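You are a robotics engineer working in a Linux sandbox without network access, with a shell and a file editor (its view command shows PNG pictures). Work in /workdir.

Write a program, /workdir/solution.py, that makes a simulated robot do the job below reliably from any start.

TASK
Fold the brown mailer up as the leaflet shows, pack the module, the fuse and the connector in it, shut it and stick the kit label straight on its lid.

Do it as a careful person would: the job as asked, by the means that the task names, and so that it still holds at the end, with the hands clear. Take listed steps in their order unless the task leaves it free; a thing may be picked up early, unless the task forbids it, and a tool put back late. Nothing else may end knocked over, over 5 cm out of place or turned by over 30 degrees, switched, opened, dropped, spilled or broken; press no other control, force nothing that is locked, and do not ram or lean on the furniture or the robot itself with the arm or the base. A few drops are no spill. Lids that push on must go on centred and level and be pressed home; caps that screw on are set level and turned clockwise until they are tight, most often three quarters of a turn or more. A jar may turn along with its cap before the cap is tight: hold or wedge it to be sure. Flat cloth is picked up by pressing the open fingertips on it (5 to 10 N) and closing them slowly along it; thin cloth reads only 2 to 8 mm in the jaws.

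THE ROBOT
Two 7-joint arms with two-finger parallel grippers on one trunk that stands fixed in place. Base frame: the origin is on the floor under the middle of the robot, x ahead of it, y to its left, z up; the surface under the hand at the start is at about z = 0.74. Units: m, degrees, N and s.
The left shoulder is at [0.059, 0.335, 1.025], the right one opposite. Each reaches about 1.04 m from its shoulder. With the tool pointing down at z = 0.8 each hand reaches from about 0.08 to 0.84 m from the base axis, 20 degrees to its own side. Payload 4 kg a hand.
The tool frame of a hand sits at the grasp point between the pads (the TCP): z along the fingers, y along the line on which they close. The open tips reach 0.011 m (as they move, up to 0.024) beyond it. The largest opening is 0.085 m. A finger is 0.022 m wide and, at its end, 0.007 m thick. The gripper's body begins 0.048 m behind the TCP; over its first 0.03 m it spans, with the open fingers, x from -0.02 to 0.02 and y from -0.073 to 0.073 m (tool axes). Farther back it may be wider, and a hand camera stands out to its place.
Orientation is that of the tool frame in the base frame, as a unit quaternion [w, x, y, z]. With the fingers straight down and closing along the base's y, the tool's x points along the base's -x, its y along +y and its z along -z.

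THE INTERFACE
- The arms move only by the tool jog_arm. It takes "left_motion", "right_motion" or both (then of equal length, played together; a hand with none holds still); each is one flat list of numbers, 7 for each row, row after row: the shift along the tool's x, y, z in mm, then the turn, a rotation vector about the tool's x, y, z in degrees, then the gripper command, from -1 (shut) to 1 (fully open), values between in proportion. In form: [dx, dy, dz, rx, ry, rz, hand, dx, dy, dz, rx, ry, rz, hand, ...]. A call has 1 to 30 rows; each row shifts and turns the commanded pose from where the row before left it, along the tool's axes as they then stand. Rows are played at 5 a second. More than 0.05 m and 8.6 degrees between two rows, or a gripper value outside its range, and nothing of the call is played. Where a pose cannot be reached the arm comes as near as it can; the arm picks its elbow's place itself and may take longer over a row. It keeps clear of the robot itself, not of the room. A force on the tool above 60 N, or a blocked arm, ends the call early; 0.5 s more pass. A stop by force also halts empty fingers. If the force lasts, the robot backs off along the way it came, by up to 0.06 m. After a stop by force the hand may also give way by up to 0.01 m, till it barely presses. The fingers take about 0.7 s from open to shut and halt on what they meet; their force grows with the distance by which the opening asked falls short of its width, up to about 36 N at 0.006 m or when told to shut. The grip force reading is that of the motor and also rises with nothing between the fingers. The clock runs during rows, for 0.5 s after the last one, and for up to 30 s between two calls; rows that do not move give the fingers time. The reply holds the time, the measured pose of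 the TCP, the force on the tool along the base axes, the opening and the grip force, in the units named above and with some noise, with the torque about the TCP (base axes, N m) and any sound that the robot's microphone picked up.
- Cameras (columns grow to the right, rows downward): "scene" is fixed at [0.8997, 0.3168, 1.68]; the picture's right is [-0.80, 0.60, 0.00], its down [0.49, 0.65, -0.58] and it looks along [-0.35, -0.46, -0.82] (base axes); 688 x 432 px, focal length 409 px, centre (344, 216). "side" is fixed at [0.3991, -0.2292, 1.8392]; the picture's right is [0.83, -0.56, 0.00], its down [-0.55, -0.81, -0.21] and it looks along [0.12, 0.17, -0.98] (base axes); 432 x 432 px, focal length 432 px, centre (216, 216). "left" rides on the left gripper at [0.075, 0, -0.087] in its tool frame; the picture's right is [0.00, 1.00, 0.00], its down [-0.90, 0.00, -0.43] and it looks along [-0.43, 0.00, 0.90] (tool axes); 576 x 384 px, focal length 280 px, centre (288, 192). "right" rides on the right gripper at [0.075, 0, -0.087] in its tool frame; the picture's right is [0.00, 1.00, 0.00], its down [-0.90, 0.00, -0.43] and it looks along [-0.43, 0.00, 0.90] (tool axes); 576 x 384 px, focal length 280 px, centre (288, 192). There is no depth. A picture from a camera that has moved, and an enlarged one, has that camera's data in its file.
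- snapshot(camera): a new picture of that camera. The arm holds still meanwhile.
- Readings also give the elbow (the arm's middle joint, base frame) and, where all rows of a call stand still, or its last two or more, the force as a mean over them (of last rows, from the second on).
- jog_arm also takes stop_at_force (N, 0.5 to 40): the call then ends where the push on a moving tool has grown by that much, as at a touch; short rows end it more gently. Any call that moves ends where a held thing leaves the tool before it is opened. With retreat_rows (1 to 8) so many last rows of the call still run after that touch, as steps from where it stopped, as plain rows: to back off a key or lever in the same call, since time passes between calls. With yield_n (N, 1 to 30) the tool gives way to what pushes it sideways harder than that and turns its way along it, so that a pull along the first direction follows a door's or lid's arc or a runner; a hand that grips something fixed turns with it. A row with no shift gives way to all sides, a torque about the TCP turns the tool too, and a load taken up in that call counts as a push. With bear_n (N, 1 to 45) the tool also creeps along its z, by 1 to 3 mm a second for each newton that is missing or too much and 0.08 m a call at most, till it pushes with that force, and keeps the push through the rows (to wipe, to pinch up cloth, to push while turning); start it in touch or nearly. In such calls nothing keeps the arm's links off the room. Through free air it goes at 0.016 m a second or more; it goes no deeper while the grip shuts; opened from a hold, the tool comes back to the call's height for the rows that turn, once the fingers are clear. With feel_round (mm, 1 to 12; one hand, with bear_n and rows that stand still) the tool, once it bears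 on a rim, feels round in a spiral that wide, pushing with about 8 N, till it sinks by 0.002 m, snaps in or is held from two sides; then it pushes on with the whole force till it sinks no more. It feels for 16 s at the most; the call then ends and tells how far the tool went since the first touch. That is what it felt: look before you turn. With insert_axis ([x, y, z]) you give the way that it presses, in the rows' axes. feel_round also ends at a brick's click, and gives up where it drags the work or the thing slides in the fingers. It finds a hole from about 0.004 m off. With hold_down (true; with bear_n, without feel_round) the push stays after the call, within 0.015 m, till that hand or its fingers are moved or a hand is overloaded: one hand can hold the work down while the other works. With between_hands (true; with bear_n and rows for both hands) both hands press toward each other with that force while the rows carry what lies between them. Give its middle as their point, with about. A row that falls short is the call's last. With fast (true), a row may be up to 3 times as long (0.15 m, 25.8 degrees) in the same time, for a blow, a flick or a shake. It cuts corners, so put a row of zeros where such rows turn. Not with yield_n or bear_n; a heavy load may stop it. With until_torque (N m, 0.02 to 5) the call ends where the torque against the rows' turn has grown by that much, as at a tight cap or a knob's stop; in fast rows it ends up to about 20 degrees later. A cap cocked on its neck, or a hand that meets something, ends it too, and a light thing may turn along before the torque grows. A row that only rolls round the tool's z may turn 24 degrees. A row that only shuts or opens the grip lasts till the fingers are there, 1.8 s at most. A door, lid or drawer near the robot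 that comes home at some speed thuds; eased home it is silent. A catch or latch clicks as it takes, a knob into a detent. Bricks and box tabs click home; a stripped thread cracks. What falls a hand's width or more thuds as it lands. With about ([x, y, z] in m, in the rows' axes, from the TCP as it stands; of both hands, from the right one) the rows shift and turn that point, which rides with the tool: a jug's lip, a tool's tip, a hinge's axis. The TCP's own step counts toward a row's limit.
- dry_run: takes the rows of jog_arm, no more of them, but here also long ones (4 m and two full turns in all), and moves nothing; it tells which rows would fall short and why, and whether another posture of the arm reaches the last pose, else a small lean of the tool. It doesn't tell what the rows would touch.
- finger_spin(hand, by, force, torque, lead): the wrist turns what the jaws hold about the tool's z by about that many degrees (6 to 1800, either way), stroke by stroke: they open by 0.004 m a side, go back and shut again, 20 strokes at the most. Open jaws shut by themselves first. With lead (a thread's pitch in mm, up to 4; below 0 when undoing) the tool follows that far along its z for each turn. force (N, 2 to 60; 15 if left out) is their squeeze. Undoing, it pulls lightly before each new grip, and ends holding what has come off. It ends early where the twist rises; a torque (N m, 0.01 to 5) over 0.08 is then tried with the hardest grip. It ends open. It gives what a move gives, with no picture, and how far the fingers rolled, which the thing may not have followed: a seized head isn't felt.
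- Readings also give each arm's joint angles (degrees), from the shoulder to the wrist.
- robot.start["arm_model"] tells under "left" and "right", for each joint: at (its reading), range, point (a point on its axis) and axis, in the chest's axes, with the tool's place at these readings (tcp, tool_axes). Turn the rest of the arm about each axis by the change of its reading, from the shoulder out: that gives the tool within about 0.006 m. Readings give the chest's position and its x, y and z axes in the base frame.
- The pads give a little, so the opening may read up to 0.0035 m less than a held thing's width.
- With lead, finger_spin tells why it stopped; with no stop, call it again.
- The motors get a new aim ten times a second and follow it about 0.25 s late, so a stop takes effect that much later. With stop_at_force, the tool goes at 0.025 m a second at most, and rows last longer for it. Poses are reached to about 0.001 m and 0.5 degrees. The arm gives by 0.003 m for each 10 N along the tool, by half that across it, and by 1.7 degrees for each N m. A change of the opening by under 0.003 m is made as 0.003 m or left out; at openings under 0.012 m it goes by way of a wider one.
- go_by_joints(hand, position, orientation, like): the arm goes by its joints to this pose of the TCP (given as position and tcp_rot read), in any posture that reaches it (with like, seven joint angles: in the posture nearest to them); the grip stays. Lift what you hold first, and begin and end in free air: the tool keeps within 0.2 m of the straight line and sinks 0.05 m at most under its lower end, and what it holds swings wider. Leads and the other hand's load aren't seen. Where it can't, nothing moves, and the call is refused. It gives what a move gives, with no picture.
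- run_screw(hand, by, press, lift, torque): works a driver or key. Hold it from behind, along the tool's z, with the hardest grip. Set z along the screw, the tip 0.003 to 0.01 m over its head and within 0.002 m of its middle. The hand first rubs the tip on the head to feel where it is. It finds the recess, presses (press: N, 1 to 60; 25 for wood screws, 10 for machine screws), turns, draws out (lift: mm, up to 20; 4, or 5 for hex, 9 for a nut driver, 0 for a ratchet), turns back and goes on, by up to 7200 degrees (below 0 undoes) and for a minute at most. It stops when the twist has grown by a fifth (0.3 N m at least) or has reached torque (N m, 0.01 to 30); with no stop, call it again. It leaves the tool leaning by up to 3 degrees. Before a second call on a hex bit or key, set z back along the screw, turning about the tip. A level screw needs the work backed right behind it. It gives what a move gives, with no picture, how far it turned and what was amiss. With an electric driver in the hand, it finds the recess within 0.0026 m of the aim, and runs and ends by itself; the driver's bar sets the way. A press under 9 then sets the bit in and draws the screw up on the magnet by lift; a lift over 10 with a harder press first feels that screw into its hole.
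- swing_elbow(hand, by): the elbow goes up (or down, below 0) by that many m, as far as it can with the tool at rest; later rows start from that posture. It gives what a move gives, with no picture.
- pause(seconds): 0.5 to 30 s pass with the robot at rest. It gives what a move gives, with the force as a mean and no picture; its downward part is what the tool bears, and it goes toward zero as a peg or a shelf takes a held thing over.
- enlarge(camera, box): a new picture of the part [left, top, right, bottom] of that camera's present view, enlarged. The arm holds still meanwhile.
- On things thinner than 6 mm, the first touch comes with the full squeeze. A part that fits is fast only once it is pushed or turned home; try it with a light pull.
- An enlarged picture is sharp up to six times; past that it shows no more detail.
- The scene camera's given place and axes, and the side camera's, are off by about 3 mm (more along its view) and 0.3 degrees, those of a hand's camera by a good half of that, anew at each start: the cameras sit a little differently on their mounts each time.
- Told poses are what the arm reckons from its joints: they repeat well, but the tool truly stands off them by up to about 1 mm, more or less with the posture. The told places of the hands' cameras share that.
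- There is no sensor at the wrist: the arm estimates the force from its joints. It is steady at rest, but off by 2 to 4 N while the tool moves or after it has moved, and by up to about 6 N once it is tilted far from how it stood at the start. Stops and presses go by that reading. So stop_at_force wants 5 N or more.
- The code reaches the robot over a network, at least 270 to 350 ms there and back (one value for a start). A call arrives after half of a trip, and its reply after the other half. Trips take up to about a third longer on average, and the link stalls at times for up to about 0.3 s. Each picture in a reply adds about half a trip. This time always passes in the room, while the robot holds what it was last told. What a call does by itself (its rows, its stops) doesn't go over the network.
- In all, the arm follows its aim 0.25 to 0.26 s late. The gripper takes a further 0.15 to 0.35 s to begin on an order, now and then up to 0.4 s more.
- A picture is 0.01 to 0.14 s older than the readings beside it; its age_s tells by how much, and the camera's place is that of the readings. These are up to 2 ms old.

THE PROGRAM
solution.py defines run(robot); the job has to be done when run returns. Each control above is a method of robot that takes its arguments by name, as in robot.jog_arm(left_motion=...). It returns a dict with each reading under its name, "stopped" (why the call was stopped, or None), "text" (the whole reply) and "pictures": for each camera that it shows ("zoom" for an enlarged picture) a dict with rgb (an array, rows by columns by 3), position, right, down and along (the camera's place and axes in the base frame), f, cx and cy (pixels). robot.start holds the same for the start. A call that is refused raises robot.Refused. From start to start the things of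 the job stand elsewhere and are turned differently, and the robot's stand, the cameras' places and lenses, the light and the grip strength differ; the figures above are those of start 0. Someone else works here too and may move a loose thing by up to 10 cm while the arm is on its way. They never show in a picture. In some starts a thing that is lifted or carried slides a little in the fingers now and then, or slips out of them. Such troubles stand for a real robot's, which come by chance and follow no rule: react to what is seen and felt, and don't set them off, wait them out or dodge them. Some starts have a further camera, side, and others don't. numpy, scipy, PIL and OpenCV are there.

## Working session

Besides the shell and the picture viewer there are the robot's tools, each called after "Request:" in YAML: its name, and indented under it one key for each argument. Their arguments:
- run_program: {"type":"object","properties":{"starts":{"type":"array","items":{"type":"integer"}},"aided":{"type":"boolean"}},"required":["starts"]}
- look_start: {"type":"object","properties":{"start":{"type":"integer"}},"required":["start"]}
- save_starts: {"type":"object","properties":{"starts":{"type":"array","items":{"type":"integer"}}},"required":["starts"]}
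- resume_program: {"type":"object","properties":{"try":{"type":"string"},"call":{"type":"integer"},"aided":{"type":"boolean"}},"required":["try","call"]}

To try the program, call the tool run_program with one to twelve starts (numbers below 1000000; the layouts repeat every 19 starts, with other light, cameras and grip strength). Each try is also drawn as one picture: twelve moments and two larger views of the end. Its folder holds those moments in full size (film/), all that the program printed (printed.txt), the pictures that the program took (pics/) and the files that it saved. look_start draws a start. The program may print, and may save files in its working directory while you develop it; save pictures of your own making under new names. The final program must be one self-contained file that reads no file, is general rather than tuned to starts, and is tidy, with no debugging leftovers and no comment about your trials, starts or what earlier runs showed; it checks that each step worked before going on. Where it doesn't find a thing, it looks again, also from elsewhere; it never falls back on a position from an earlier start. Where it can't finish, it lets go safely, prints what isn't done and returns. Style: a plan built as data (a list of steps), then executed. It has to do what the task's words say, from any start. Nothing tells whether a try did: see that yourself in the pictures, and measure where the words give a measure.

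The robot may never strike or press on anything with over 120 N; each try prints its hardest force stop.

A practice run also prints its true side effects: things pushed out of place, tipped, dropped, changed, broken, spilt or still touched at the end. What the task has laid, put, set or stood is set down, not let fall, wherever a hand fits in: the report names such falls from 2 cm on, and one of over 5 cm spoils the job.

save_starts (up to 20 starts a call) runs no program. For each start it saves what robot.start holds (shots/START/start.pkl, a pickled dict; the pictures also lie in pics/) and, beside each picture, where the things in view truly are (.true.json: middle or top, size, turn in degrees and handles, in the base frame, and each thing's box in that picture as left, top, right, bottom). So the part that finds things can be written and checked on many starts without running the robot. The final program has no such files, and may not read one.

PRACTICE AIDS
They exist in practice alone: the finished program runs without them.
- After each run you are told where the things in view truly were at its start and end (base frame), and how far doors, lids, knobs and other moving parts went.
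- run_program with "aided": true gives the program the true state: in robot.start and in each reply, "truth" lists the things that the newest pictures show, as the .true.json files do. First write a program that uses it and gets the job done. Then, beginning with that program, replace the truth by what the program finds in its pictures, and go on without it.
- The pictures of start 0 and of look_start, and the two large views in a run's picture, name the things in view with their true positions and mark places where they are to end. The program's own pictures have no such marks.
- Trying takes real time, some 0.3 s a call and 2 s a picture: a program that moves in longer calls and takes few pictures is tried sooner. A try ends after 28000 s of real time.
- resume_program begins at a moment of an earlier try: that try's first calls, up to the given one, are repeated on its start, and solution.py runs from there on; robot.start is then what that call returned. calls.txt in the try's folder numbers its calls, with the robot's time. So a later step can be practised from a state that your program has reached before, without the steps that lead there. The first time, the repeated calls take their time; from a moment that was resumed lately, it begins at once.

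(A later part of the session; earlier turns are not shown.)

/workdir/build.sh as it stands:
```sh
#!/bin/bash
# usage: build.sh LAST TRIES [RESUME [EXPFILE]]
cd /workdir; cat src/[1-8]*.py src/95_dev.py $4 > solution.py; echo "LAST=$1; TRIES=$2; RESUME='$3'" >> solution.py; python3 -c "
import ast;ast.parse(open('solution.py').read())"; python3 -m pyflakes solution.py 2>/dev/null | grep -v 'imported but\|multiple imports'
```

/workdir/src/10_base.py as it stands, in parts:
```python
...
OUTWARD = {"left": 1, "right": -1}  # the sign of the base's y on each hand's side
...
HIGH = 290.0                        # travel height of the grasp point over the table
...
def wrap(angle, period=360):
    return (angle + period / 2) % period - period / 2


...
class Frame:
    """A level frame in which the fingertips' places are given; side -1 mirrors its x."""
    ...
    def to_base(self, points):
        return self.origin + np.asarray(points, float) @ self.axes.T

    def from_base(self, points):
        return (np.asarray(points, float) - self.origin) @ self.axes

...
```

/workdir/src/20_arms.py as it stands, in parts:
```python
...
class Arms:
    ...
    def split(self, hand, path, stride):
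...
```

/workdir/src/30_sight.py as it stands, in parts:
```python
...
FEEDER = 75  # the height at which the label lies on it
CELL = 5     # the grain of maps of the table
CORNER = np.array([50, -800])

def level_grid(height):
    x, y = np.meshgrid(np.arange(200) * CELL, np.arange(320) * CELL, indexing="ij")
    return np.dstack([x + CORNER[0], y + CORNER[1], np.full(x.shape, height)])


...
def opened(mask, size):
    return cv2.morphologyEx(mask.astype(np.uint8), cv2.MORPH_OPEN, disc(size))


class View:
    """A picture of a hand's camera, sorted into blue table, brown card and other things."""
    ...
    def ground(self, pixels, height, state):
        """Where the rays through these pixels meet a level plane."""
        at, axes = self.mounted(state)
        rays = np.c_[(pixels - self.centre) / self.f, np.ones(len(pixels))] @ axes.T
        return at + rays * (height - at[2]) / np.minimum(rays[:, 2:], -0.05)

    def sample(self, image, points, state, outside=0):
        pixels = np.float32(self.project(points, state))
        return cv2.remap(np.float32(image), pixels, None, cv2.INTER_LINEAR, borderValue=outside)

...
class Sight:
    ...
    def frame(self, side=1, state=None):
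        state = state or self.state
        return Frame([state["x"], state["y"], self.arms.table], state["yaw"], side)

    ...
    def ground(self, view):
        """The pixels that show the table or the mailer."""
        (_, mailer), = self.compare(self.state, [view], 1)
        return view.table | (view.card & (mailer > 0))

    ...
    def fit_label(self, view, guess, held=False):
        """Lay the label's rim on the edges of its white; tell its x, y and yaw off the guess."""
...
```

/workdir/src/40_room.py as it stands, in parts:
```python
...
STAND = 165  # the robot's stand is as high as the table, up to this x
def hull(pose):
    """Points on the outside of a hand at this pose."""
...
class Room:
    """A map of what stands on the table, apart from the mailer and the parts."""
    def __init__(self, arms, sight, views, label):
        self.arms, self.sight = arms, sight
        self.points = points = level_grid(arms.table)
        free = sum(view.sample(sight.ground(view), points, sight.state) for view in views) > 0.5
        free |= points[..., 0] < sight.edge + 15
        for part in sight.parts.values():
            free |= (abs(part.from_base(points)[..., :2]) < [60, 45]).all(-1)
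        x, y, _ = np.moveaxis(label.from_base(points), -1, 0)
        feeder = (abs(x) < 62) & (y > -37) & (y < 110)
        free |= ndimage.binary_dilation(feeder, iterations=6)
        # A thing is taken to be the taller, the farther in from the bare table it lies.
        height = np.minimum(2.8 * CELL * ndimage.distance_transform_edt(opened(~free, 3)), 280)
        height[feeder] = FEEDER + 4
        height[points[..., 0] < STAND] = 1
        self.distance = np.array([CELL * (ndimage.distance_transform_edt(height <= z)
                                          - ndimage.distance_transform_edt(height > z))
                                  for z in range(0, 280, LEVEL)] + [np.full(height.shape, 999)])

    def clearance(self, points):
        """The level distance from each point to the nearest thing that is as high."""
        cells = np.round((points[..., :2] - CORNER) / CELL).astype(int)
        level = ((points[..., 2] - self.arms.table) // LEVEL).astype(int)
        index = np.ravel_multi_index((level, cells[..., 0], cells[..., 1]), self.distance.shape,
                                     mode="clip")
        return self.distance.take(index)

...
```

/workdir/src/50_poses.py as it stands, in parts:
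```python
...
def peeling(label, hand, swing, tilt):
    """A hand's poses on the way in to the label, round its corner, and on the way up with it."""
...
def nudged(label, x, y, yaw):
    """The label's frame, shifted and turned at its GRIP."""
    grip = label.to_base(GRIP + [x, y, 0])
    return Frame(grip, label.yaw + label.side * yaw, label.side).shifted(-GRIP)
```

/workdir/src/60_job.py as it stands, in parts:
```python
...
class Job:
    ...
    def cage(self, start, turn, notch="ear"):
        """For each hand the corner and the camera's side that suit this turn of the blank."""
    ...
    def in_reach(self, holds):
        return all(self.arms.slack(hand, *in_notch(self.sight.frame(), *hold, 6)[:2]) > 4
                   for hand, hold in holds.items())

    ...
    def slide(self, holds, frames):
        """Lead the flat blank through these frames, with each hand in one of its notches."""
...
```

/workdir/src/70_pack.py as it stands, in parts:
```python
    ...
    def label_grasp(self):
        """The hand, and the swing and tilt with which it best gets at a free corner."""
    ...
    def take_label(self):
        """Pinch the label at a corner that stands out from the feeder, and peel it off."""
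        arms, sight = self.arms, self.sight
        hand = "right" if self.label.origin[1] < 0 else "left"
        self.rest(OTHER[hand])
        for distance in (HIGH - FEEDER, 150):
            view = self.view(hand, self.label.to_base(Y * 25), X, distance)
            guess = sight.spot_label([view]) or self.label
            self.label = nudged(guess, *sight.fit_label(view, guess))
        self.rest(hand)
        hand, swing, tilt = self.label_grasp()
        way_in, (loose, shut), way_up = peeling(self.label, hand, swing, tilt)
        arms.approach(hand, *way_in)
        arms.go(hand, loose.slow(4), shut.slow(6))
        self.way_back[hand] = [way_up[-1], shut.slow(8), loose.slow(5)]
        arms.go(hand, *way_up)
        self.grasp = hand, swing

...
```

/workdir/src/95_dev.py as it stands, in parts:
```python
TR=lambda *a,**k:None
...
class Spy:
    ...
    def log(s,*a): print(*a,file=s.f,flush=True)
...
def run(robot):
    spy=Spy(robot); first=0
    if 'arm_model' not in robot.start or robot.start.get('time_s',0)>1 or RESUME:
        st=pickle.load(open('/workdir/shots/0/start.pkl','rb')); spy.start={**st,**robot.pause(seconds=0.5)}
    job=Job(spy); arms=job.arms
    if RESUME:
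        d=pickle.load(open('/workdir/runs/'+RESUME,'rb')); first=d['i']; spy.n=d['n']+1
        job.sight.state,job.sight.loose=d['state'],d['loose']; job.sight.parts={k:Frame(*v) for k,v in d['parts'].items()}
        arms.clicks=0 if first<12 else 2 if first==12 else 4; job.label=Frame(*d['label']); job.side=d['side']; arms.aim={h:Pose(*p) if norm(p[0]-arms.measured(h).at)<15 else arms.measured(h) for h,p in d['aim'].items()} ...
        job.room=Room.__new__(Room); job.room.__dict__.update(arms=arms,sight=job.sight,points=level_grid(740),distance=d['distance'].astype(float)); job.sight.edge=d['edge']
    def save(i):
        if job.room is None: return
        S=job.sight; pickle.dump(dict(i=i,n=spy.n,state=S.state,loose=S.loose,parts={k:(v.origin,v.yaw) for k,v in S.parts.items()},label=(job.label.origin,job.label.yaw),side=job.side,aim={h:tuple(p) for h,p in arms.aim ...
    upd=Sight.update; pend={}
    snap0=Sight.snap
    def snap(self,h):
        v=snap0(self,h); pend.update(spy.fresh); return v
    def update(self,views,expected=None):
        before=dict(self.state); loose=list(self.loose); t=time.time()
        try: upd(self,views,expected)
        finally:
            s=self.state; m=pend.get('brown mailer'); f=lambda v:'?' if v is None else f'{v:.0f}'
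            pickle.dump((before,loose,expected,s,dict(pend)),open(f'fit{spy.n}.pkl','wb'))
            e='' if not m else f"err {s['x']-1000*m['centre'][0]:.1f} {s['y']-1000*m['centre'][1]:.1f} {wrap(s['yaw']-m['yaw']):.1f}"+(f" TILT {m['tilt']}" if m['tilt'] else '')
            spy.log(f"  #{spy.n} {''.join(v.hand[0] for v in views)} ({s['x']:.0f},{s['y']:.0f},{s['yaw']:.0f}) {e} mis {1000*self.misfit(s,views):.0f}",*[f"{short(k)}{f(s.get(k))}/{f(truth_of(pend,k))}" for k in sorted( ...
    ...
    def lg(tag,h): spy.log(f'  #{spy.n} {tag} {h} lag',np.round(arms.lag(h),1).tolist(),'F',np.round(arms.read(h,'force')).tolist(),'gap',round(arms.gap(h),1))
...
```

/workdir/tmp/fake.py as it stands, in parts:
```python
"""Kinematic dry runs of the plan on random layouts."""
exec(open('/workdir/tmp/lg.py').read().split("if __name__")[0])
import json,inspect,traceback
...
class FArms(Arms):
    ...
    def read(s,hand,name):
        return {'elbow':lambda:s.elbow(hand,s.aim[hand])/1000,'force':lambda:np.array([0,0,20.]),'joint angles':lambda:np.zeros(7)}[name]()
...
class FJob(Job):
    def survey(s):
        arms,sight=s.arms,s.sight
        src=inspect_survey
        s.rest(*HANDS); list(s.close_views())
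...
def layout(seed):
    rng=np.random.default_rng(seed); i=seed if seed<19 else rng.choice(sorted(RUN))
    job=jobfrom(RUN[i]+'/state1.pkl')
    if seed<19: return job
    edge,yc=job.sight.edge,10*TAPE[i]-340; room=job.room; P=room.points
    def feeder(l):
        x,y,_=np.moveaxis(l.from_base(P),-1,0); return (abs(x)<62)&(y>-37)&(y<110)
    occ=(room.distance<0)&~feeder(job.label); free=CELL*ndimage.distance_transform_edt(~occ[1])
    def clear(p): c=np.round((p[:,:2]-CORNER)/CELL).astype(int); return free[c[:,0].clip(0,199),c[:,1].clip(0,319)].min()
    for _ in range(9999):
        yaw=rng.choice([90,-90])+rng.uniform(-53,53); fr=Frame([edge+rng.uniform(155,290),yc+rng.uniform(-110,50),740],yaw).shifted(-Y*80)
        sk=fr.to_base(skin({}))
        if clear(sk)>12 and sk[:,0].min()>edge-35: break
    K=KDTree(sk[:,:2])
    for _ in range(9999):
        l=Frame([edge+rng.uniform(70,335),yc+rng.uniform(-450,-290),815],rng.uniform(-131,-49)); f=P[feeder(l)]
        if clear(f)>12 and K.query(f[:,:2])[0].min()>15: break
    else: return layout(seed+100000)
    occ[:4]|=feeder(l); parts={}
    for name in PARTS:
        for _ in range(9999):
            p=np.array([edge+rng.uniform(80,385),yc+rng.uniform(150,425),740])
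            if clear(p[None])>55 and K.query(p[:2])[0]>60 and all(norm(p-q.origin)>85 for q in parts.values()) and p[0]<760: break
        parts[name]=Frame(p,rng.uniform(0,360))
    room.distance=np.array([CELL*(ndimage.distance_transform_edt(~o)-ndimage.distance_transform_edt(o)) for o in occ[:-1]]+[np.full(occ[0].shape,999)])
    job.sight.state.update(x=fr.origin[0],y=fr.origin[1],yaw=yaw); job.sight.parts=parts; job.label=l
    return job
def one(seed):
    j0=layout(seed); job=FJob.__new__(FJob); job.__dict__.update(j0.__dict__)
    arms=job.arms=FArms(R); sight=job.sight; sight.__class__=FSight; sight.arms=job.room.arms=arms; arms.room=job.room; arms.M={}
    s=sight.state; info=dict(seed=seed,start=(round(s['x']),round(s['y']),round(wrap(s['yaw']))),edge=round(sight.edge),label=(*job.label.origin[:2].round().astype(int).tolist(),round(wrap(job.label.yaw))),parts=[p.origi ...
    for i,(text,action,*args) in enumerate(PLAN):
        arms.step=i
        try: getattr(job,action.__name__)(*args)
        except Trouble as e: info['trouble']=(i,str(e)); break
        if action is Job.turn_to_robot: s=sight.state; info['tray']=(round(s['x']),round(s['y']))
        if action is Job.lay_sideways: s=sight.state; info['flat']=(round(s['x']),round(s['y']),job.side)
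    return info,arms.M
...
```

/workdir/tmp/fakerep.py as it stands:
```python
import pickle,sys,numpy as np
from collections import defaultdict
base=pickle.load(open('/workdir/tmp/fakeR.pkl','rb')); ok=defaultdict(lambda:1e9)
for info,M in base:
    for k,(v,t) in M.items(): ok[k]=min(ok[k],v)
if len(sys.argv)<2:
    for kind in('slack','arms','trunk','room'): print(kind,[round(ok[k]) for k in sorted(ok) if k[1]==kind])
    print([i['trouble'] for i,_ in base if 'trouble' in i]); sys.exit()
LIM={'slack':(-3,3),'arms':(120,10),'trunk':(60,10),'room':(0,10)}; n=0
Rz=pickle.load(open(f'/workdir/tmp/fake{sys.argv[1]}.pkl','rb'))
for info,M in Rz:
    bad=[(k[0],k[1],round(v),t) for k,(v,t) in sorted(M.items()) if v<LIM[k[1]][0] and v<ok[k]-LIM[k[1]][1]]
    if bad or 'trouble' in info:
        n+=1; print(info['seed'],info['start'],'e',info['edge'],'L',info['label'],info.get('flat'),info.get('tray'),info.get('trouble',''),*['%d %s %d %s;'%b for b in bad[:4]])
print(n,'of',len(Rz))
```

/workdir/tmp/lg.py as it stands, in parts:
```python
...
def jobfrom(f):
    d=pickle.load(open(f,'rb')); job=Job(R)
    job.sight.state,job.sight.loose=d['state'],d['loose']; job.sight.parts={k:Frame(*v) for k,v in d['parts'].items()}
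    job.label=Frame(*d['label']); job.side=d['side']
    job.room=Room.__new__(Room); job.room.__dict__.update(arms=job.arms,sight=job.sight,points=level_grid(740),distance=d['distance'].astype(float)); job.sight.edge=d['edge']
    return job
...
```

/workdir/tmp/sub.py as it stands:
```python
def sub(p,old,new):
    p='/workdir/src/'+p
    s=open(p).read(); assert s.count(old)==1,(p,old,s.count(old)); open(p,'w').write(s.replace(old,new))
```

```bash
cd /workdir && cp -r src src_bak_1630 && python3 - <<'E'
exec(open('tmp/sub.py').read())
sub('40_room.py','''        free = sum(view.sample(sight.ground(view), points, sight.state) for view in views) > 0.5
        free |= points[..., 0] < sight.edge + 15
        for part in sight.parts.values():
            free |= (abs(part.from_base(points)[..., :2]) < [60, 45]).all(-1)
        x, y, _ = np.moveaxis(label.from_base(points), -1, 0)
        feeder = (abs(x) < 62) & (y > -37) & (y < 110)
        free |= ndimage.binary_dilation(feeder, iterations=6)
        # A thing is taken to be the taller, the farther in from the bare table it lies.
        height = np.minimum(2.8 * CELL * ndimage.distance_transform_edt(opened(~free, 3)), 280)
        height[feeder] = FEEDER + 4
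        height[points[..., 0] < STAND] = 1
''','''        x, y, _ = np.moveaxis(label.from_base(points), -1, 0)
        self.feeder = (abs(x) < 62) & (y > -37) & (y < 110)
        self.free = ndimage.binary_dilation(self.feeder, iterations=6)
        self.free |= points[..., 0] < sight.edge + 15
        for part in sight.parts.values():
            self.free |= (abs(part.from_base(points)[..., :2]) < [60, 45]).all(-1)
        self.chart(views)

    def chart(self, views):
        """Add the bare table that these pictures show to the map; all the rest counts as taken."""
        sight, points = self.sight, self.points
        for view in views:
            self.free |= view.sample(sight.ground(view), points, sight.state) > 0.5
        # A thing is taken to be the taller, the farther in from the bare table it lies.
        height = np.minimum(2.8 * CELL * ndimage.distance_transform_edt(opened(~self.free, 3)), 280)
        height[self.feeder] = FEEDER + 4
        height[points[..., 0] < STAND] = 1
''')
sub('30_sight.py','CORNER = np.array([50, -800])','CORNER = np.array([50, -1000])')
sub('30_sight.py','np.arange(320) * CELL','np.arange(400) * CELL')
sub('70_pack.py','''            self.label = nudged(guess, *sight.fit_label(view, guess))
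''','''            self.label = nudged(guess, *sight.fit_label(view, guess))
            self.room.chart([view])
''')
s=open('src/95_dev.py').read()
s=s.replace("job.room=Room.__new__(Room); job.room.__dict__.update(arms=arms,sight=job.sight,points=level_grid(740),distance=d['distance'].astype(float)); job.sight.edge=d['edge']","job.sight.edge=d['edge']; job.room=Room(arms,job.sight,[],job.label); job.room.free=d['free'] if 'free' in d else np.pad((d['distance'][0]>0)|(np.arange(200)<24)[:,None],((0,0),(40,40)))|job.room.free; job.room.chart([])")
s=s.replace("distance=job.room.distance.astype(np.int16),","free=job.room.free,")
open('src/95_dev.py','w').write(s)
s=open('tmp/lg.py').read()
s=s.replace("job.room=Room.__new__(Room); job.room.__dict__.update(arms=job.arms,sight=job.sight,points=level_grid(740),distance=d['distance'].astype(float)); job.sight.edge=d['edge']","job.sight.edge=d['edge']; job.room=Room(job.arms,job.sight,[],job.label); job.room.free=d['free'] if 'free' in d else np.pad((d['distance'][0]>0)|(np.arange(200)<24)[:,None],((0,0),(40,40)))|job.room.free; job.room.chart([])")
open('tmp/lg.py','w').write(s)
E
cat dev/load.py; ls runs/088_start57/pics | head -30; ls runs/088_start57/pics | tail -12; grep -n "label fit" runs/088_start*/log.txt | head -8
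```

```text
import glob,pickle,numpy as np,time,cv2
np.set_printoptions(precision=1,suppress=True,linewidth=200)
exec(compile(''.join(open(f).read() for f in sorted(glob.glob('/workdir/src/[1-8]*.py'))),'src','exec'))
class FakeArms: table=740.
000_left.json
000_left.png
000_right.json
000_right.png
000_scene.json
000_scene.png
000_side.json
000_side.png
003_left.json
003_left.png
004_right.json
004_right.png
006_left.json
006_left.png
007_right.json
007_right.png
011_left.json
011_left.png
016_left.json
016_left.png
020_right.json
020_right.png
024_right.json
024_right.png
032_left.json
032_left.png
047_left.json
047_left.png
059_left.json
059_left.png
508_left.json
508_left.png
509_right.json
509_right.png
513_right.json
513_right.png
515_right.json
515_right.png
523_left.json
523_left.png
539_left.json
539_left.png
runs/088_start43/log.txt:120:  #484 label fit [1.8, 0.3, 2.1]
runs/088_start43/log.txt:121:  #486 label fit [1.9, 0.4, 2.2]
runs/088_start43/log.txt:123:  #494 label fit [1.3, -2.3, -2.0]
runs/088_start43/log.txt:126:  #510 label fit [1.4, 2.3, 0.4]
runs/088_start44/log.txt:117:  #464 label fit [0.7, 1.9, 0.2]
runs/088_start44/log.txt:118:  #466 label fit [1.0, 1.8, 0.2]
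runs/088_start44/log.txt:122:  #475 label fit [-3.0, 1.4, -1.2]
runs/088_start44/log.txt:125:  #491 label fit [3.6, -0.5, 1.5]
```

```bash
cd /workdir && cat > tmp/lc.py <<'E'
exec(open('/workdir/tmp/lg.py').read().split("if __name__")[0])
import json,re
def view(run,n):
    f=glob.glob(f'{run}/pics/{n:03d}_*.png')[0]; d=json.load(open(f[:-4]+'.json')); d['rgb']=np.array(Image.open(f).convert('RGB')); return View(f.split('_')[-1][:-4],d)
RUN={}
for r in sorted(glob.glob('/workdir/runs/08[58]_start*')):
    if glob.glob(r+'/state19.pkl'): RUN[int(r.split('start')[1])%19]=r
ims=[]
for i,run in sorted(RUN.items()):
    job=jobfrom(run+'/state19.pkl'); ns=[int(n) for n in re.findall(r'#(\d+) label fit',open(run+'/log.txt').read())][:2]
    if not ns: continue
    a=job.label_grasp(); d0=job.room.distance
    job.room.chart([view(run,n) for n in ns]); b=job.label_grasp()
    print(i,run[-11:],job.label.origin[:2].round(),round(wrap(job.label.yaw)),a,b)
    im=np.dstack([np.uint8((d0<0).sum(0)*18)]+[np.uint8((job.room.distance<0).sum(0)*18)]*2)
    for p in np.vstack([hull(pose)[8:] for pose in sum(peeling(job.label,*b),[])]): c=((p[:2]-CORNER)/CELL).astype(int); im[c[0]%200,c[1]%400]=(0,255,0)
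    ims.append(im[::-1,::-1])
ims+= [ims[0]*0]*(-len(ims)%4)
Image.fromarray(np.vstack([np.hstack(ims[k:k+4]) for k in range(0,len(ims),4)])).save('tmp/a.png')
E
python3 tmp/lc.py
```

```text
Traceback (most recent call last):
  File "/workdir/tmp/lc.py", line 13, in <module>
    job.room.chart([view(run,n) for n in ns]); b=job.label_grasp()
                    ~~~~^^^^^^^
  File "/workdir/tmp/lc.py", line 4, in view
    f=glob.glob(f'{run}/pics/{n:03d}_*.png')[0]; d=json.load(open(f[:-4]+'.json')); d['rgb']=np.array(Image.open(f).convert('RGB')); return View(f.split('_')[-1][:-4],d)
      ~~~~~~~~~~~~~~~~~~~~~~~~~~~~~~~~~~~~~~^^^
IndexError: list index out of range
```

```bash
cd /workdir && ls runs/088_start57/pics | tail -24 | grep png; grep -n "label fit" runs/088_start57/log.txt; cat runs/088_start57/pics/509_right.json | head -c 600
```

```text
472_left.png
480_left.png
484_left.png
485_right.png
489_right.png
495_left.png
508_left.png
509_right.png
513_right.png
515_right.png
523_left.png
539_left.png
104:  #455 label fit [-1.2, -2.8, -2.6]
105:  #457 label fit [-1.3, -2.6, -2.6]
107:  #465 label fit [0.3, 0.1, -2.1]
110:  #481 label fit [1.0, 1.5, 0.4]
{"position": [0.5769, -0.1803, 1.1164], "right": [-0.006, -1.0, -0.0046], "down": [-0.9047, 0.0035, 0.4261], "along": [-0.4261, 0.0068, -0.9047], "f": 280.5, "cx": 288.0, "cy": 192.0, "age_s": 0.039}
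```

```bash
cd /workdir && sed -i "s|f=glob.glob(f'{run}/pics/{n:03d}_\*.png')\[0\]|f=sorted(glob.glob(f'{run}/pics/*.png'))[n]|; s|for n in ns\])|for n in (-4,-3)])|" tmp/lc.py && python3 tmp/lc.py
```

```text
0 088_start57 [ 490. -445.] -120 ('right', 0, 75) ('right', 0, 75)
1 085_start20 [ 315. -340.] -78 ('right', 0, 75) ('right', 0, 75)
2 085_start21 [ 570. -435.] -126 ('right', 0, 75) ('right', 0, 75)
3 088_start60 [ 495. -455.] -114 ('right', 0, 75) ('right', 0, 75)
4 085_start23 [ 460. -240.] -96 ('right', 0, 75) ('right', 0, 75)
5 088_start43 [ 460. -320.] -126 ('right', 0, 75) ('right', 0, 75)
6 088_start44 [ 525. -325.] -60 ('right', -15, 75) ('right', -15, 75)
7 085_start26 [ 525. -260.] -78 ('right', 0, 75) ('right', 0, 75)
8 085_start27 [ 520. -345.] -60 ('right', -30, 75) ('right', -30, 75)
9 088_start47 [ 325. -420.] -54 ('right', 0, 65) ('right', 0, 65)
10 085_start29 [ 515. -430.] -108 ('right', -15, 75) ('right', 0, 75)
11 085_start30 [ 420. -345.] -102 ('right', 0, 75) ('right', 0, 75)
12 088_start50 [ 295. -360.] -48 ('right', 0, 75) ('right', 0, 75)
13 088_start51 [ 445. -360.] -96 ('right', 0, 75) ('right', 0, 75)
14 088_start52 [ 450. -355.] -108 ('right', 0, 75) ('right', 0, 75)
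15 088_start53 [ 435. -380.] -84 ('right', 0, 65) ('right', -15, 75)
16 088_start54 [ 280. -230.] -108 ('left', -15, 70) ('left', -15, 70)
17 088_start55 [ 440. -450.] -126 ('right', 0, 75) ('right', 0, 75)
18 088_start56 [ 725. -335.] -78 ('right', -30, 75) ('right', -30, 75)
```

View /workdir/tmp/a.png

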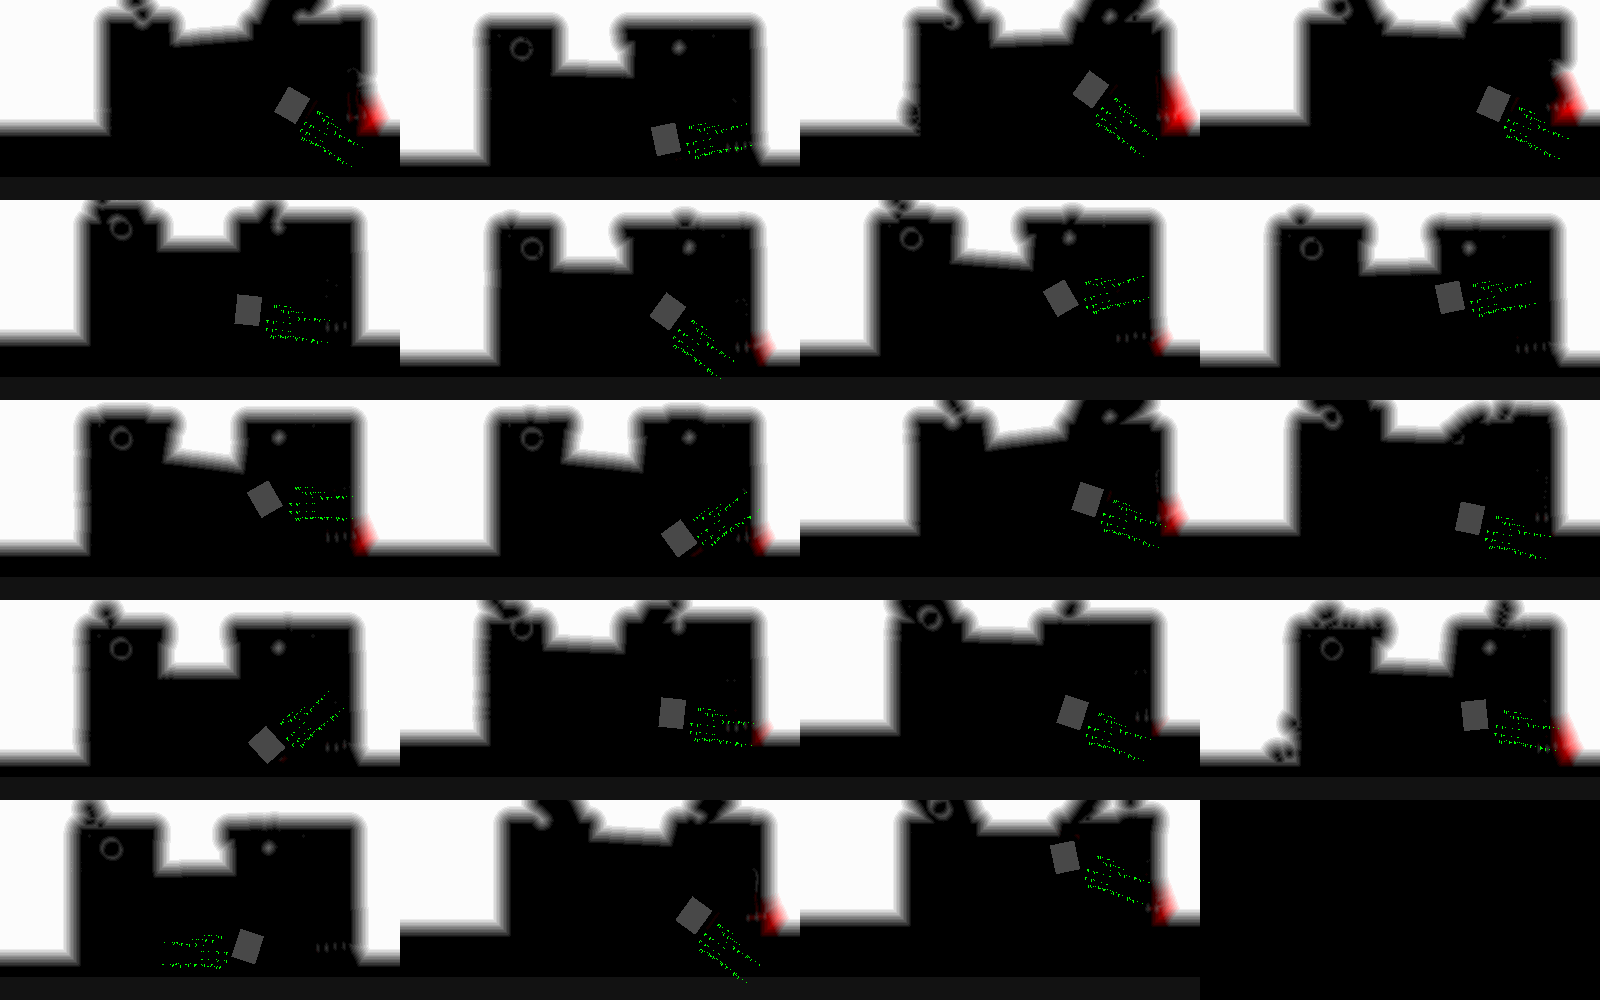

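```bash
cd /workdir && python3 - <<'E'
exec(open('tmp/sub.py').read())
sub('70_pack.py','''        for distance in (HIGH - FEEDER, 150):
            view = self.view(hand, self.label.to_base(Y * 25), X, distance)
''','''        for camera, distance in ((-Y * OUTWARD[hand], HIGH - FEEDER), (X, 150)):
            view = self.view(hand, self.label.to_base(Y * 25), camera, distance)
''')
s=open('src/95_dev.py').read()
s=s.replace("first=d['i'];","first=d['i']+('free' not in d and d['i']>1);")
open('src/95_dev.py','w').write(s)
E
grep "^== 19\|^== 1 " runs/088_start60/log.txt runs/088_start57/log.txt runs/085_start27/log.txt; tail -3 runs/088_start60/calls.txt; grep -n "clicks=" src/95_dev.py | cut -c1-100; head -30 runs/088_start60/calls.txt | cut -c1-100
```

```text
runs/088_start60/log.txt:== 1 make room to work #18 t=42 [9, 33, 144] [28, -22, 136]
runs/088_start60/log.txt:== 19 lay the label on the lid #453 t=1191 [23, 28, 141] [22, -27, 141]
runs/088_start57/log.txt:== 1 make room to work #18 t=44 [9, 34, 144] [27, -23, 138]
runs/088_start57/log.txt:== 19 lay the label on the lid #452 t=1230 [22, 28, 141] [21, -28, 141]
runs/085_start27/log.txt:== 1 make room to work #18 t=46 [8, 37, 144] [19, -17, 139]
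runs/085_start27/log.txt:== 19 lay the label on the lid #469 t=1231 [14, 30, 144] [14, -26, 143]
480 1284.1 s jog_arm
481 1284.4 s snapshot
482 1287.6 s jog_arm
48:        arms.clicks=0 if first<12 else 2 if first==12 else 4; job.label=Frame(*d['label']); job.s
1 6.1 s jog_arm
2 6.4 s snapshot
3 6.8 s snapshot
4 8.9 s jog_arm
5 9.2 s snapshot
6 9.6 s snapshot
7 15.3 s jog_arm
8 19.4 s jog_arm
9 19.7 s snapshot
10 21.0 s jog_arm
11 26.8 s jog_arm
12 27.1 s snapshot
13 31.0 s jog_arm
14 34.4 s jog_arm
15 34.7 s snapshot
16 36.2 s jog_arm
17 41.8 s jog_arm
18 42.1 s snapshot
19 49.0 s jog_arm
20 57.6 s jog_arm
21 60.1 s jog_arm
22 62.1 s jog_arm
23 62.4 s snapshot
24 64.2 s jog_arm
25 68.0 s jog_arm
26 69.9 s jog_arm
27 71.5 s jog_arm
28 72.8 s jog_arm
29 74.6 s jog_arm
30 77.2 s jog_arm
```

```bash
cd /workdir && for r in runs/08[58]_start*; do echo -n "$r $(( ${r##*start} % 19 )) "; grep -m1 -o '([0-9-]*,[0-9-]*,[0-9-]*)' $r/log.txt | tr '\n' ' '; grep -m1 -o 'edge.*' $r/log.txt; done | sort -k2 -n; cat exp/a.py; (python3 tmp/fake.py 0 19 R; python3 tmp/fakerep.py)
```

```text
runs/088_start57 0 (515,-129,293) edge 350.0
runs/085_start20 1 (356,-34,296) edge 200.0
runs/085_start21 2 (500,-209,276) edge 350.0
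runs/085_start41 3 (532,-96,261) edge 400.0
runs/088_start60 3 (532,-97,261) edge 400.0
runs/085_start23 4 (448,54,289) edge 300.0
runs/088_start43 5 (289,2,272) edge 197.5
runs/088_start44 6 (419,84,244) edge 250.0
runs/085_start26 7 (469,28,61) edge 195.0
runs/085_start27 8 (389,10,-60) edge 250.0
runs/085_start28 9 (462,-43,140) edge 250.0
runs/088_start47 9 (461,-43,141) edge 250.0
runs/085_start29 10 (593,-166,120) edge 350.0
runs/085_start30 11 (647,-23,68) edge 350.0
runs/088_start50 12 (344,20,279) edge 200.0
runs/088_start51 13 (526,26,315) edge 300.0
runs/088_start52 14 (533,72,249) edge 350.0
runs/085_start34 15 (461,-94,67) edge 195.0
runs/088_start53 15 (462,-97,67) edge 200.0
runs/085_start35 16 (356,114,252) edge 200.0
runs/088_start54 16 (354,114,252) edge 200.0
runs/088_start55 17 (599,-125,107) edge 350.0
runs/085_start37 18 (615,12,139) edge 400.0
runs/088_start56 18 (614,11,139) edge 400.0
def EXP(job):
    arms,sight=job.arms,job.sight
    job.rest(*HANDS)
    for force,by,turn in ((10,[-40,60,0],0),(20,[40,-60,0],0),(10,[0,0,0],-30)):
        hand='right'
        def on(frame): return frame.tip(np.array([0,70,CARD]),lean(X,0,Y if cos(frame.yaw+90)>0 else -Y),OPEN)
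        pose=job.hover(hand,lambda:on(sight.frame())); start=sight.frame()
        arms.approach(hand,pose.shift(Z*14)); job.bear(hand,pose,force); job.lg('bear',hand)
        a=arms.aim[hand]
        arms.go(hand,Pose(a.at+by,rotation(Z*turn)@a.axes,OPEN,12)); job.lg('drag',hand)
        arms.withdraw(hand,50)
        job.look(HANDS); job.log('moved',sight.frame().shifted(Y*70).origin-start.shifted(Y*70).origin,sight.frame().yaw-start.yaw)
slack [-17, 2, -12, 18, 20, 5, 13, 13, 5, 18, 15, 17, 6, 6, 7, 3, -1, 9, 11, -21, 14]
arms [234, 281, 244, 195, 131, 275, 174, 174, 135, 135, 146, 146, 180, 338, 319, 205, 205, 251, 167, 213, 339]
trunk [221, 244, 129, 247, 122, 252, 249, 220, 134, 265, 265, 249, 253, 273, 266, 206, 202, 218, 209, 176, 248]
room [85, 20, 15, 5, 20, 85, 20, -15, 20, 30, 85, 45, 40, 20, 20, 60, 175, 85, 85]
[]multiprocessing.pool.RemoteTraceback: 
"""
Traceback (most recent call last):
  File "/workdir/tmp/fake.py", line 100, in one
    try: getattr(job,action.__name__)(*args)
         ~~~~~~~~~~~~~~~~~~~~~~~~~~~~^^^^^^^
  File "src", line 1730, in lay_label
  File "src", line 1710, in take_label
  File "src", line 736, in chart
AttributeError: 'NoneType' object has no attribute 'sample'
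"""

The above exception was the direct cause of the following exception:

Traceback (most recent call last):
  File "/workdir/tmp/fake.py", line 107, in <module>
    with Pool(2) as p: Rz=p.map(one,[s for s in range(a,b) if s>=19 or s in RUN],1)
                          ~~~~~^^^^^^^^^^^^^^^^^^^^^^^^^^^^^^^^^^^^^^^^^^^^^^^^^^^^
AttributeError: 'NoneType' object has no attribute 'sample'
```

```bash
cd /workdir && python3 - <<'E'
s=open('tmp/fake.py').read()
s=s.replace("""    occ=(room.distance<0)&~feeder(job.label); free""","""    occ=(room.distance<0)&~feeder(job.label); free""").replace("c[:,1].clip(0,319)","c[:,1].clip(0,399)")
s=s.replace("""    room.distance=np.array([CELL*(ndimage.distance_transform_edt(~o)-ndimage.distance_transform_edt(o)) for o in occ[:-1]]+[np.full(occ[0].shape,999)])
""","""    room.feeder=feeder(l); room.chart([])
""")
s=s.replace("    s=sight.state; info=dict(","""    def chart(v,room=job.room): room.free|=(room.points[...,1]<-600)&(room.points[...,1]>-950)&(room.points[...,0]<800); Room.chart(room,[])
    job.room.chart=chart
    s=sight.state; info=dict(""")
open('tmp/fake.py','w').write(s)
E
cat > exp/a.py <<'E'
def EXP(job):
    arms,sight=job.arms,job.sight
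    job.survey(); start=sight.frame()
    turning, pulling = job.cage(start, wrap(-start.yaw, 180)), job.cage(start, 0, "wing")
    job.log('reach',job.in_reach(turning),job.in_reach(pulling),pulling)
    frames=[Frame(start.origin+np.array([-k*10,k*2,0]),start.yaw) for k in range(9)]
    job.slide(pulling,frames)
    job.log('moved',(sight.frame().origin-frames[-1].origin).round(1),round(sight.frame().yaw-frames[-1].yaw,1))
    TR('after',('wing',1),('wing',-1),('back ear',1),('back ear',-1),'lid','back',cam=('left','right'))
E
./build.sh 21 1 '' exp/a.py
```

```text
(no output)
```

Request:
run_program:
  starts: [49,48,75]
  aided: true

```text
start 49: the program ran to its end; ended at 64 s after 28 calls; force stops 0; side effects: none; picture: runs/095_start49/film.png
truly, at the start (base frame, m): brown mailer middle [0.647, -0.022, 0.741], turned 68.0 degrees; module middle [0.704, 0.374, 0.749], turned -46.0 degrees; brown mailer inside top [0.643, -0.021, 0.743], turned 68.0 degrees; fuse middle [0.455, 0.186, 0.75], turned -14.0 degrees; connector middle [0.565, 0.336, 0.751], turned 176.0 degrees; kit label middle [0.421, -0.346, 0.815], turned -105.0 degrees; brown mailer left lid wing middle [0.452, -0.053, 0.741], turned to 0.0 degrees (shut 90.0, open 0.0); brown mailer left back ear middle [0.527, -0.096, 0.741], turned to 0.0 degrees (shut 90.0, open 0.0); label feeder middle [0.468, -0.358, 0.777], turned -105.0 degrees; brown mailer left inner wall middle [0.579, -0.193, 0.741], turned to 0.0 degrees (shut 90.0, open 0.0); brown mailer left wall top middle [0.591, -0.164, 0.741], turned to 0.0 degrees (shut 90.0, open 0.0); brown mailer left outer wall middle [0.603, -0.134, 0.741], turned to -0.0 degrees (shut 90.0, open 0.0); brown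 mailer tuck flap middle [0.415, 0.07, 0.741], turned to -0.0 degrees (shut 90.0, open 0.0); brown mailer right lid wing middle [0.526, 0.134, 0.741], turned to 0.0 degrees (shut 90.0, open 0.0); brown mailer lid middle [0.49, 0.04, 0.741], turned to -0.0 degrees (shut 90.0, open 0.0); brown mailer back wall middle [0.568, 0.009, 0.741], turned to -0.0 degrees (shut 90.0, open 0.0)
truly, at the end (base frame, m): brown mailer middle [0.573, -0.01, 0.741], turned 68.0 degrees; module middle [0.704, 0.374, 0.749], turned -46.0 degrees; brown mailer inside top [0.569, -0.009, 0.743], turned 68.0 degrees; fuse middle [0.424, 0.207, 0.75], turned -36.0 degrees; connector middle [0.565, 0.336, 0.751], turned 176.0 degrees; kit label middle [0.421, -0.346, 0.815], turned -105.0 degrees; brown mailer right back ear middle [0.537, 0.126, 0.742], turned to 0.0 degrees (shut 90.0, open 0.0); brown mailer left front ear middle [0.608, -0.146, 0.742], turned to 0.0 degrees (shut 90.0, open 0.0); brown mailer left wall top middle [0.515, -0.151, 0.742], turned to 0.0 degrees (shut 90.0, open 0.0); brown mailer left inner wall middle [0.503, -0.181, 0.742], turned to -0.0 degrees (shut 90.0, open 0.0); brown mailer left outer wall middle [0.528, -0.121, 0.742], turned to 0.0 degrees (shut 90.0, open 0.0); brown mailer right wall top middle [0.63, 0.131, 0.742], turned to -0.0 degrees (shut 90.0, open 0.0); brown mailer right inner wall middle [0.642, 0.16, 0.742], turned to -0.0 degrees (shut 90.0, open 0.0); brown mailer right outer wall middle [0.618, 0.101, 0.742], turned to 0.0 degrees (shut 90.0, open 0.0); brown mailer right lid wing middle [0.453, 0.148, 0.742], turned to 0.0 degrees (shut 90.0, open 0.0); brown mailer left back ear middle [0.453, -0.082, 0.742], turned to 0.0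 degrees (shut 90.0, open 0.0)
truly, parts that move: brown mailer left lid wing turns from 90 (shut) to 0 (open) degrees: 0 at the start, 0 to 0 on the way, 0 at the end; brown mailer left back ear turns from 90 (shut) to 0 (open) degrees: 0 at the start, 0 to 0 on the way, 0 at the end; brown mailer left inner wall turns from 90 (shut) to 0 (open) degrees: 0 at the start, 0 to 0 on the way, -0 at the end; brown mailer left wall top turns from 90 (shut) to 0 (open) degrees: 0 at the start, 0 to 0 on the way, 0 at the end; brown mailer left outer wall turns from 90 (shut) to 0 (open) degrees: -0 at the start, -0 to -0 on the way, 0 at the end; brown mailer tuck flap turns from 90 (shut) to 0 (open) degrees: -0 at the start, -0 to -0 on the way, -0 at the end; brown mailer right lid wing turns from 90 (shut) to 0 (open) degrees: 0 at the start, 0 to 0 on the way, 0 at the end; brown mailer lid turns from 90 (shut) to 0 (open) degrees: -0 at the start, -0 to -0 on the way, 0 at the end

start 48: the program ran to its end; ended at 69 s after 28 calls; force stops 0; side effects: none; picture: runs/095_start48/film.png
truly, at the start (base frame, m): brown mailer middle [0.593, -0.166, 0.741], turned 120.0 degrees; module middle [0.619, 0.119, 0.749], turned 65.0 degrees; brown mailer inside top [0.59, -0.168, 0.743], turned 120.0 degrees; fuse middle [0.727, 0.053, 0.75], turned -110.0 degrees; connector middle [0.491, 0.142, 0.751], turned -94.0 degrees; kit label middle [0.512, -0.43, 0.815], turned -110.0 degrees; brown mailer left lid wing middle [0.497, -0.339, 0.741], turned to 0.0 degrees (shut 90.0, open 0.0); label feeder middle [0.557, -0.446, 0.777], turned -110.0 degrees; brown mailer left back ear middle [0.577, -0.305, 0.741], turned to 0.0 degrees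 (shut 90.0, open 0.0); brown mailer lid middle [0.447, -0.251, 0.741], turned to -0.0 degrees (shut 90.0, open 0.0); brown mailer back wall middle [0.519, -0.209, 0.741], turned to -0.0 degrees (shut 90.0, open 0.0); brown mailer tuck flap middle [0.378, -0.292, 0.741], turned to -0.0 degrees (shut 90.0, open 0.0); brown mailer left outer wall middle [0.654, -0.269, 0.741], turned to -0.0 degrees (shut 90.0, open 0.0); brown mailer left wall top middle [0.67, -0.297, 0.741], turned to 0.0 degrees (shut 90.0, open 0.0); brown mailer left inner wall middle [0.686, -0.325, 0.741], turned to 0.0 degrees (shut 90.0, open 0.0); brown mailer right lid wing middle [0.395, -0.165, 0.741], turned to 0.0 degrees (shut 90.0, open 0.0)
truly, at the end (base frame, m): brown mailer middle [0.524, -0.16, 0.742], turned 117.0 degrees; module middle [0.619, 0.119, 0.749], turned 65.0 degrees; brown mailer inside top [0.521, -0.162, 0.743], turned 117.0 degrees; fuse middle [0.727, 0.053, 0.75], turned -110.0 degrees; connector middle [0.491, 0.142, 0.751], turned -94.0 degrees; kit label middle [0.511, -0.43, 0.815], turned -109.0 degrees; label feeder middle [0.556, -0.446, 0.777], turned -109.0 degrees; brown mailer left back ear middle [0.499, -0.298, 0.742], turned to 0.0 degrees (shut 90.0, open 0.0); brown mailer right front ear middle [0.55, -0.022, 0.742], turned to 0.0 degrees (shut 90.0, open 0.0); brown mailer right inner wall middle [0.442, 0.005, 0.742], turned to -0.0 degrees (shut 90.0, open 0.0); brown mailer right wall top middle [0.456, -0.024, 0.742], turned to 0.0 degrees (shut 90.0, open 0.0); brown mailer left wall top middle [0.592, -0.296, 0.742], turned to -0.0 degrees (shut 90.0, open 0.0); brown mailer left outer wall middle [0.578, -0.267, 0.742], turned to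 0.0 degrees (shut 90.0, open 0.0); brown mailer right outer wall middle [0.471, -0.053, 0.742], turned to -0.0 degrees (shut 90.0, open 0.0); brown mailer left inner wall middle [0.607, -0.325, 0.742], turned to -0.0 degrees (shut 90.0, open 0.0); brown mailer left lid wing middle [0.417, -0.326, 0.742], turned to 0.0 degrees (shut 90.0, open 0.0)
truly, parts that move: brown mailer left lid wing turns from 90 (shut) to 0 (open) degrees: 0 at the start, 0 to 0 on the way, 0 at the end; brown mailer left back ear turns from 90 (shut) to 0 (open) degrees: 0 at the start, 0 to 0 on the way, 0 at the end; brown mailer lid turns from 90 (shut) to 0 (open) degrees: -0 at the start, -0 to -0 on the way, 0 at the end; brown mailer back wall turns from 90 (shut) to 0 (open) degrees: -0 at the start, -0 to -0 on the way, -0 at the end; brown mailer tuck flap turns from 90 (shut) to 0 (open) degrees: -0 at the start, -0 to -0 on the way, -0 at the end; brown mailer left outer wall turns from 90 (shut) to 0 (open) degrees: -0 at the start, -0 to -0 on the way, 0 at the end; brown mailer left wall top turns from 90 (shut) to 0 (open) degrees: 0 at the start, 0 to 0 on the way, -0 at the end; brown mailer left inner wall turns from 90 (shut) to 0 (open) degrees: 0 at the start, 0 to 0 on the way, -0 at the end

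start 75: the program ran to its end; ended at 69 s after 28 calls; force stops 0; side effects: none; picture: runs/095_start75/film.png
truly, at the start (base frame, m): brown mailer middle [0.615, 0.012, 0.741], turned 139.0 degrees; module middle [0.575, 0.318, 0.749], turned -40.0 degrees; brown mailer inside top [0.612, 0.009, 0.743], turned 139.0 degrees; fuse middle [0.722, 0.196, 0.75], turned -73.0 degrees; connector middle [0.454, 0.24, 0.751], turned 91.0 degrees; kit label middle [0.728, -0.336, 0.815], turned -80.0 degrees; brown mailer lid middle [0.504, -0.116, 0.741], turned to -0.0 degrees (shut 90.0, open 0.0); brown mailer left lid wing middle [0.58, -0.183, 0.741], turned to 0.0 degrees (shut 90.0, open 0.0); brown mailer tuck flap middle [0.452, -0.177, 0.741], turned to -0.0 degrees (shut 90.0, open 0.0); brown mailer back wall middle [0.559, -0.053, 0.741], turned to -0.0 degrees (shut 90.0, open 0.0); brown mailer left back ear middle [0.645, -0.125, 0.741], turned to 0.0 degrees (shut 90.0, open 0.0); brown mailer right lid wing middle [0.427, -0.051, 0.741], turned to 0.0 degrees (shut 90.0, open 0.0); brown mailer right back ear middle [0.475, 0.022, 0.741], turned to 0.0 degrees (shut 90.0, open 0.0); brown mailer left outer wall middle [0.706, -0.066, 0.741], turned to -0.0 degrees (shut 90.0, open 0.0); brown mailer left wall top middle [0.73, -0.087, 0.741], turned to 0.0 degrees (shut 90.0, open 0.0); brown mailer right outer wall middle [0.524, 0.09, 0.741], turned to -0.0 degrees (shut 90.0, open 0.0)
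truly, at the end (base frame, m): brown mailer middle [0.543, 0.024, 0.742], turned 136.0 degrees; module middle [0.575, 0.318, 0.749], turned -40.0 degrees; brown mailer inside top [0.54, 0.021, 0.743], turned 136.0 degrees; fuse middle [0.722, 0.196, 0.75], turned -73.0 degrees; connector middle [0.454, 0.24, 0.751], turned 91.0 degrees; kit label middle [0.728, -0.336, 0.815], turned -80.0 degrees; brown mailer right front ear middle [0.521, 0.162, 0.742], turned to 0.0 degrees (shut 90.0, open 0.0); brown mailer left back ear middle [0.566, -0.115, 0.742], turned to 0.1 degrees (shut 90.0, open 0.0); brown mailer left lid wing middle [0.498, -0.169, 0.742], turned to 0.1 degrees (shut 90.0, open 0.0); brown mailer back wall middle [0.484, -0.038, 0.742], turned to 0.0 degrees (shut 90.0, open 0.0); brown mailer lid middle [0.426, -0.099, 0.742], turned to -0.0 degrees (shut 90.0, open 0.0); brown mailer right outer wall middle [0.457, 0.107, 0.742], turned to 0.0 degrees (shut 90.0, open 0.0); brown mailer right wall top middle [0.433, 0.129, 0.742], turned to -0.0 degrees (shut 90.0, open 0.0); brown mailer left outer wall middle [0.63, -0.06, 0.742], turned to 0.1 degrees (shut 90.0, open 0.0); brown mailer front wall middle [0.602, 0.085, 0.742], turned to 0.0 degrees (shut 90.0, open 0.0); brown mailer right inner wall middle [0.41, 0.151, 0.742], turned to -0.0 degrees (shut 90.0, open 0.0)
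truly, parts that move: brown mailer lid turns from 90 (shut) to 0 (open) degrees: -0 at the start, -0.2 to -0 on the way, -0 at the end; brown mailer left lid wing turns from 90 (shut) to 0 (open) degrees: 0 at the start, 0 to 0.1 on the way, 0.1 at the end; brown mailer tuck flap turns from 90 (shut) to 0 (open) degrees: -0 at the start, -0 to -0 on the way, -0 at the end; brown mailer back wall turns from 90 (shut) to 0 (open) degrees: -0 at the start, -0 to 0.1 on the way, 0 at the end; brown mailer left back ear turns from 90 (shut) to 0 (open) degrees: 0 at the start, 0 to 0.1 on the way, 0.1 at the end; brown mailer right lid wing turns from 90 (shut) to 0 (open) degrees: 0 at the start, -0.6 to 0.8 on the way, 0.8 at the end; brown mailer right back ear turns from 90 (shut) to 0 (open) degrees: 0 at the start, 0 to 0 on the way, -0 at the end; brown mailer left outer wall turns from 90 (shut) to 0 (open) degrees: -0 at the start, -0 to 0.2 on the way, 0.1 at the end
```

```bash
cd /workdir && tail -n 6 runs/095_start*/log.txt | cut -c1-250; python3 tmp/fake.py 0 19 R; python3 tmp/fakerep.py
```

```text
==> runs/095_start48/log.txt <==
  #17 lrlrllrr (593,-166,120) err -0.1 0.1 0.2 mis 0
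reach True True {'left': ('wing', array([1, 1]), -1), 'right': ('wing', array([-1,  1]), -1)}
  #20 lr (592,-166,120) err -1.0 -0.3 0.2 mis 0
  #26 lr (524,-160,116) err -0.1 -0.4 -0.6 mis 0
moved [ 12.1 -10.6   0. ] -3.7
  #28 after w+? w-0 be+? be-0 L? B? ([524.0, -160.0], 117, 0) lF[-1,3,2]e[1,0,0]g85.2 rF[0,0,2]e[-1,0,0]g85.2

==> runs/095_start49/log.txt <==
  #17 lrlrllrr (646,-24,68) err -0.5 -1.9 0.2 mis 0
reach True True {'left': ('wing', array([1, 1]), -1), 'right': ('wing', array([-1,  1]), -1)}
  #20 lr (646,-23,68) err -0.8 -1.0 0.1 mis 0
  #26 lr (573,-10,68) err 0.2 -0.5 -0.3 mis 0
moved [ 6.5 -3.5  0. ] -0.4
  #28 after w+0 w-? be+0 be-0 L? B? ([573.0, -10.0], 68, 0) lF[0,0,2]e[1,1,-1]g85.3 rF[-1,-1,-1]e[-1,-2,0]g85.3

==> runs/095_start75/log.txt <==
  #17 lrlrllrr (615,12,139) err 0.2 0.1 0.3 mis 0
reach True True {'left': ('wing', array([1, 1]), 1), 'right': ('wing', array([-1,  1]), -1)}
  #20 lr (614,12,139) err -0.6 0.3 0.3 mis 0
  #26 lr (544,24,136) err 0.9 -0.2 0.1 mis 0
moved [ 8.8 -4.4  0. ] -3.2
  #28 after w+? w-0 be+? be-0 L-0 B0 ([543.0, 24.0], 136, 0) lF[-1,-1,2]e[0,0,0]g85.3 rF[0,1,0]e[-1,0,1]g85.3
121.3511381149292
slack [16, 31, 2, 8, 18, 20, 6, 13, 13, 5, 18, 15, 17, 6, 6, 7, 3, -1, 9, 11, -21, 14]
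arms [272, 193, 281, 245, 195, 131, 284, 174, 174, 135, 135, 146, 146, 180, 338, 319, 205, 205, 251, 167, 213, 339]
trunk [244, 244, 260, 140, 254, 122, 258, 247, 220, 134, 265, 265, 249, 182, 273, 266, 206, 202, 218, 209, 171, 248]
room [85, 109, 20, 15, 5, 20, 85, 41, 25, 20, 30, 85, 53, 40, 30, 20, 60, 185, 85, 85]
[]
```

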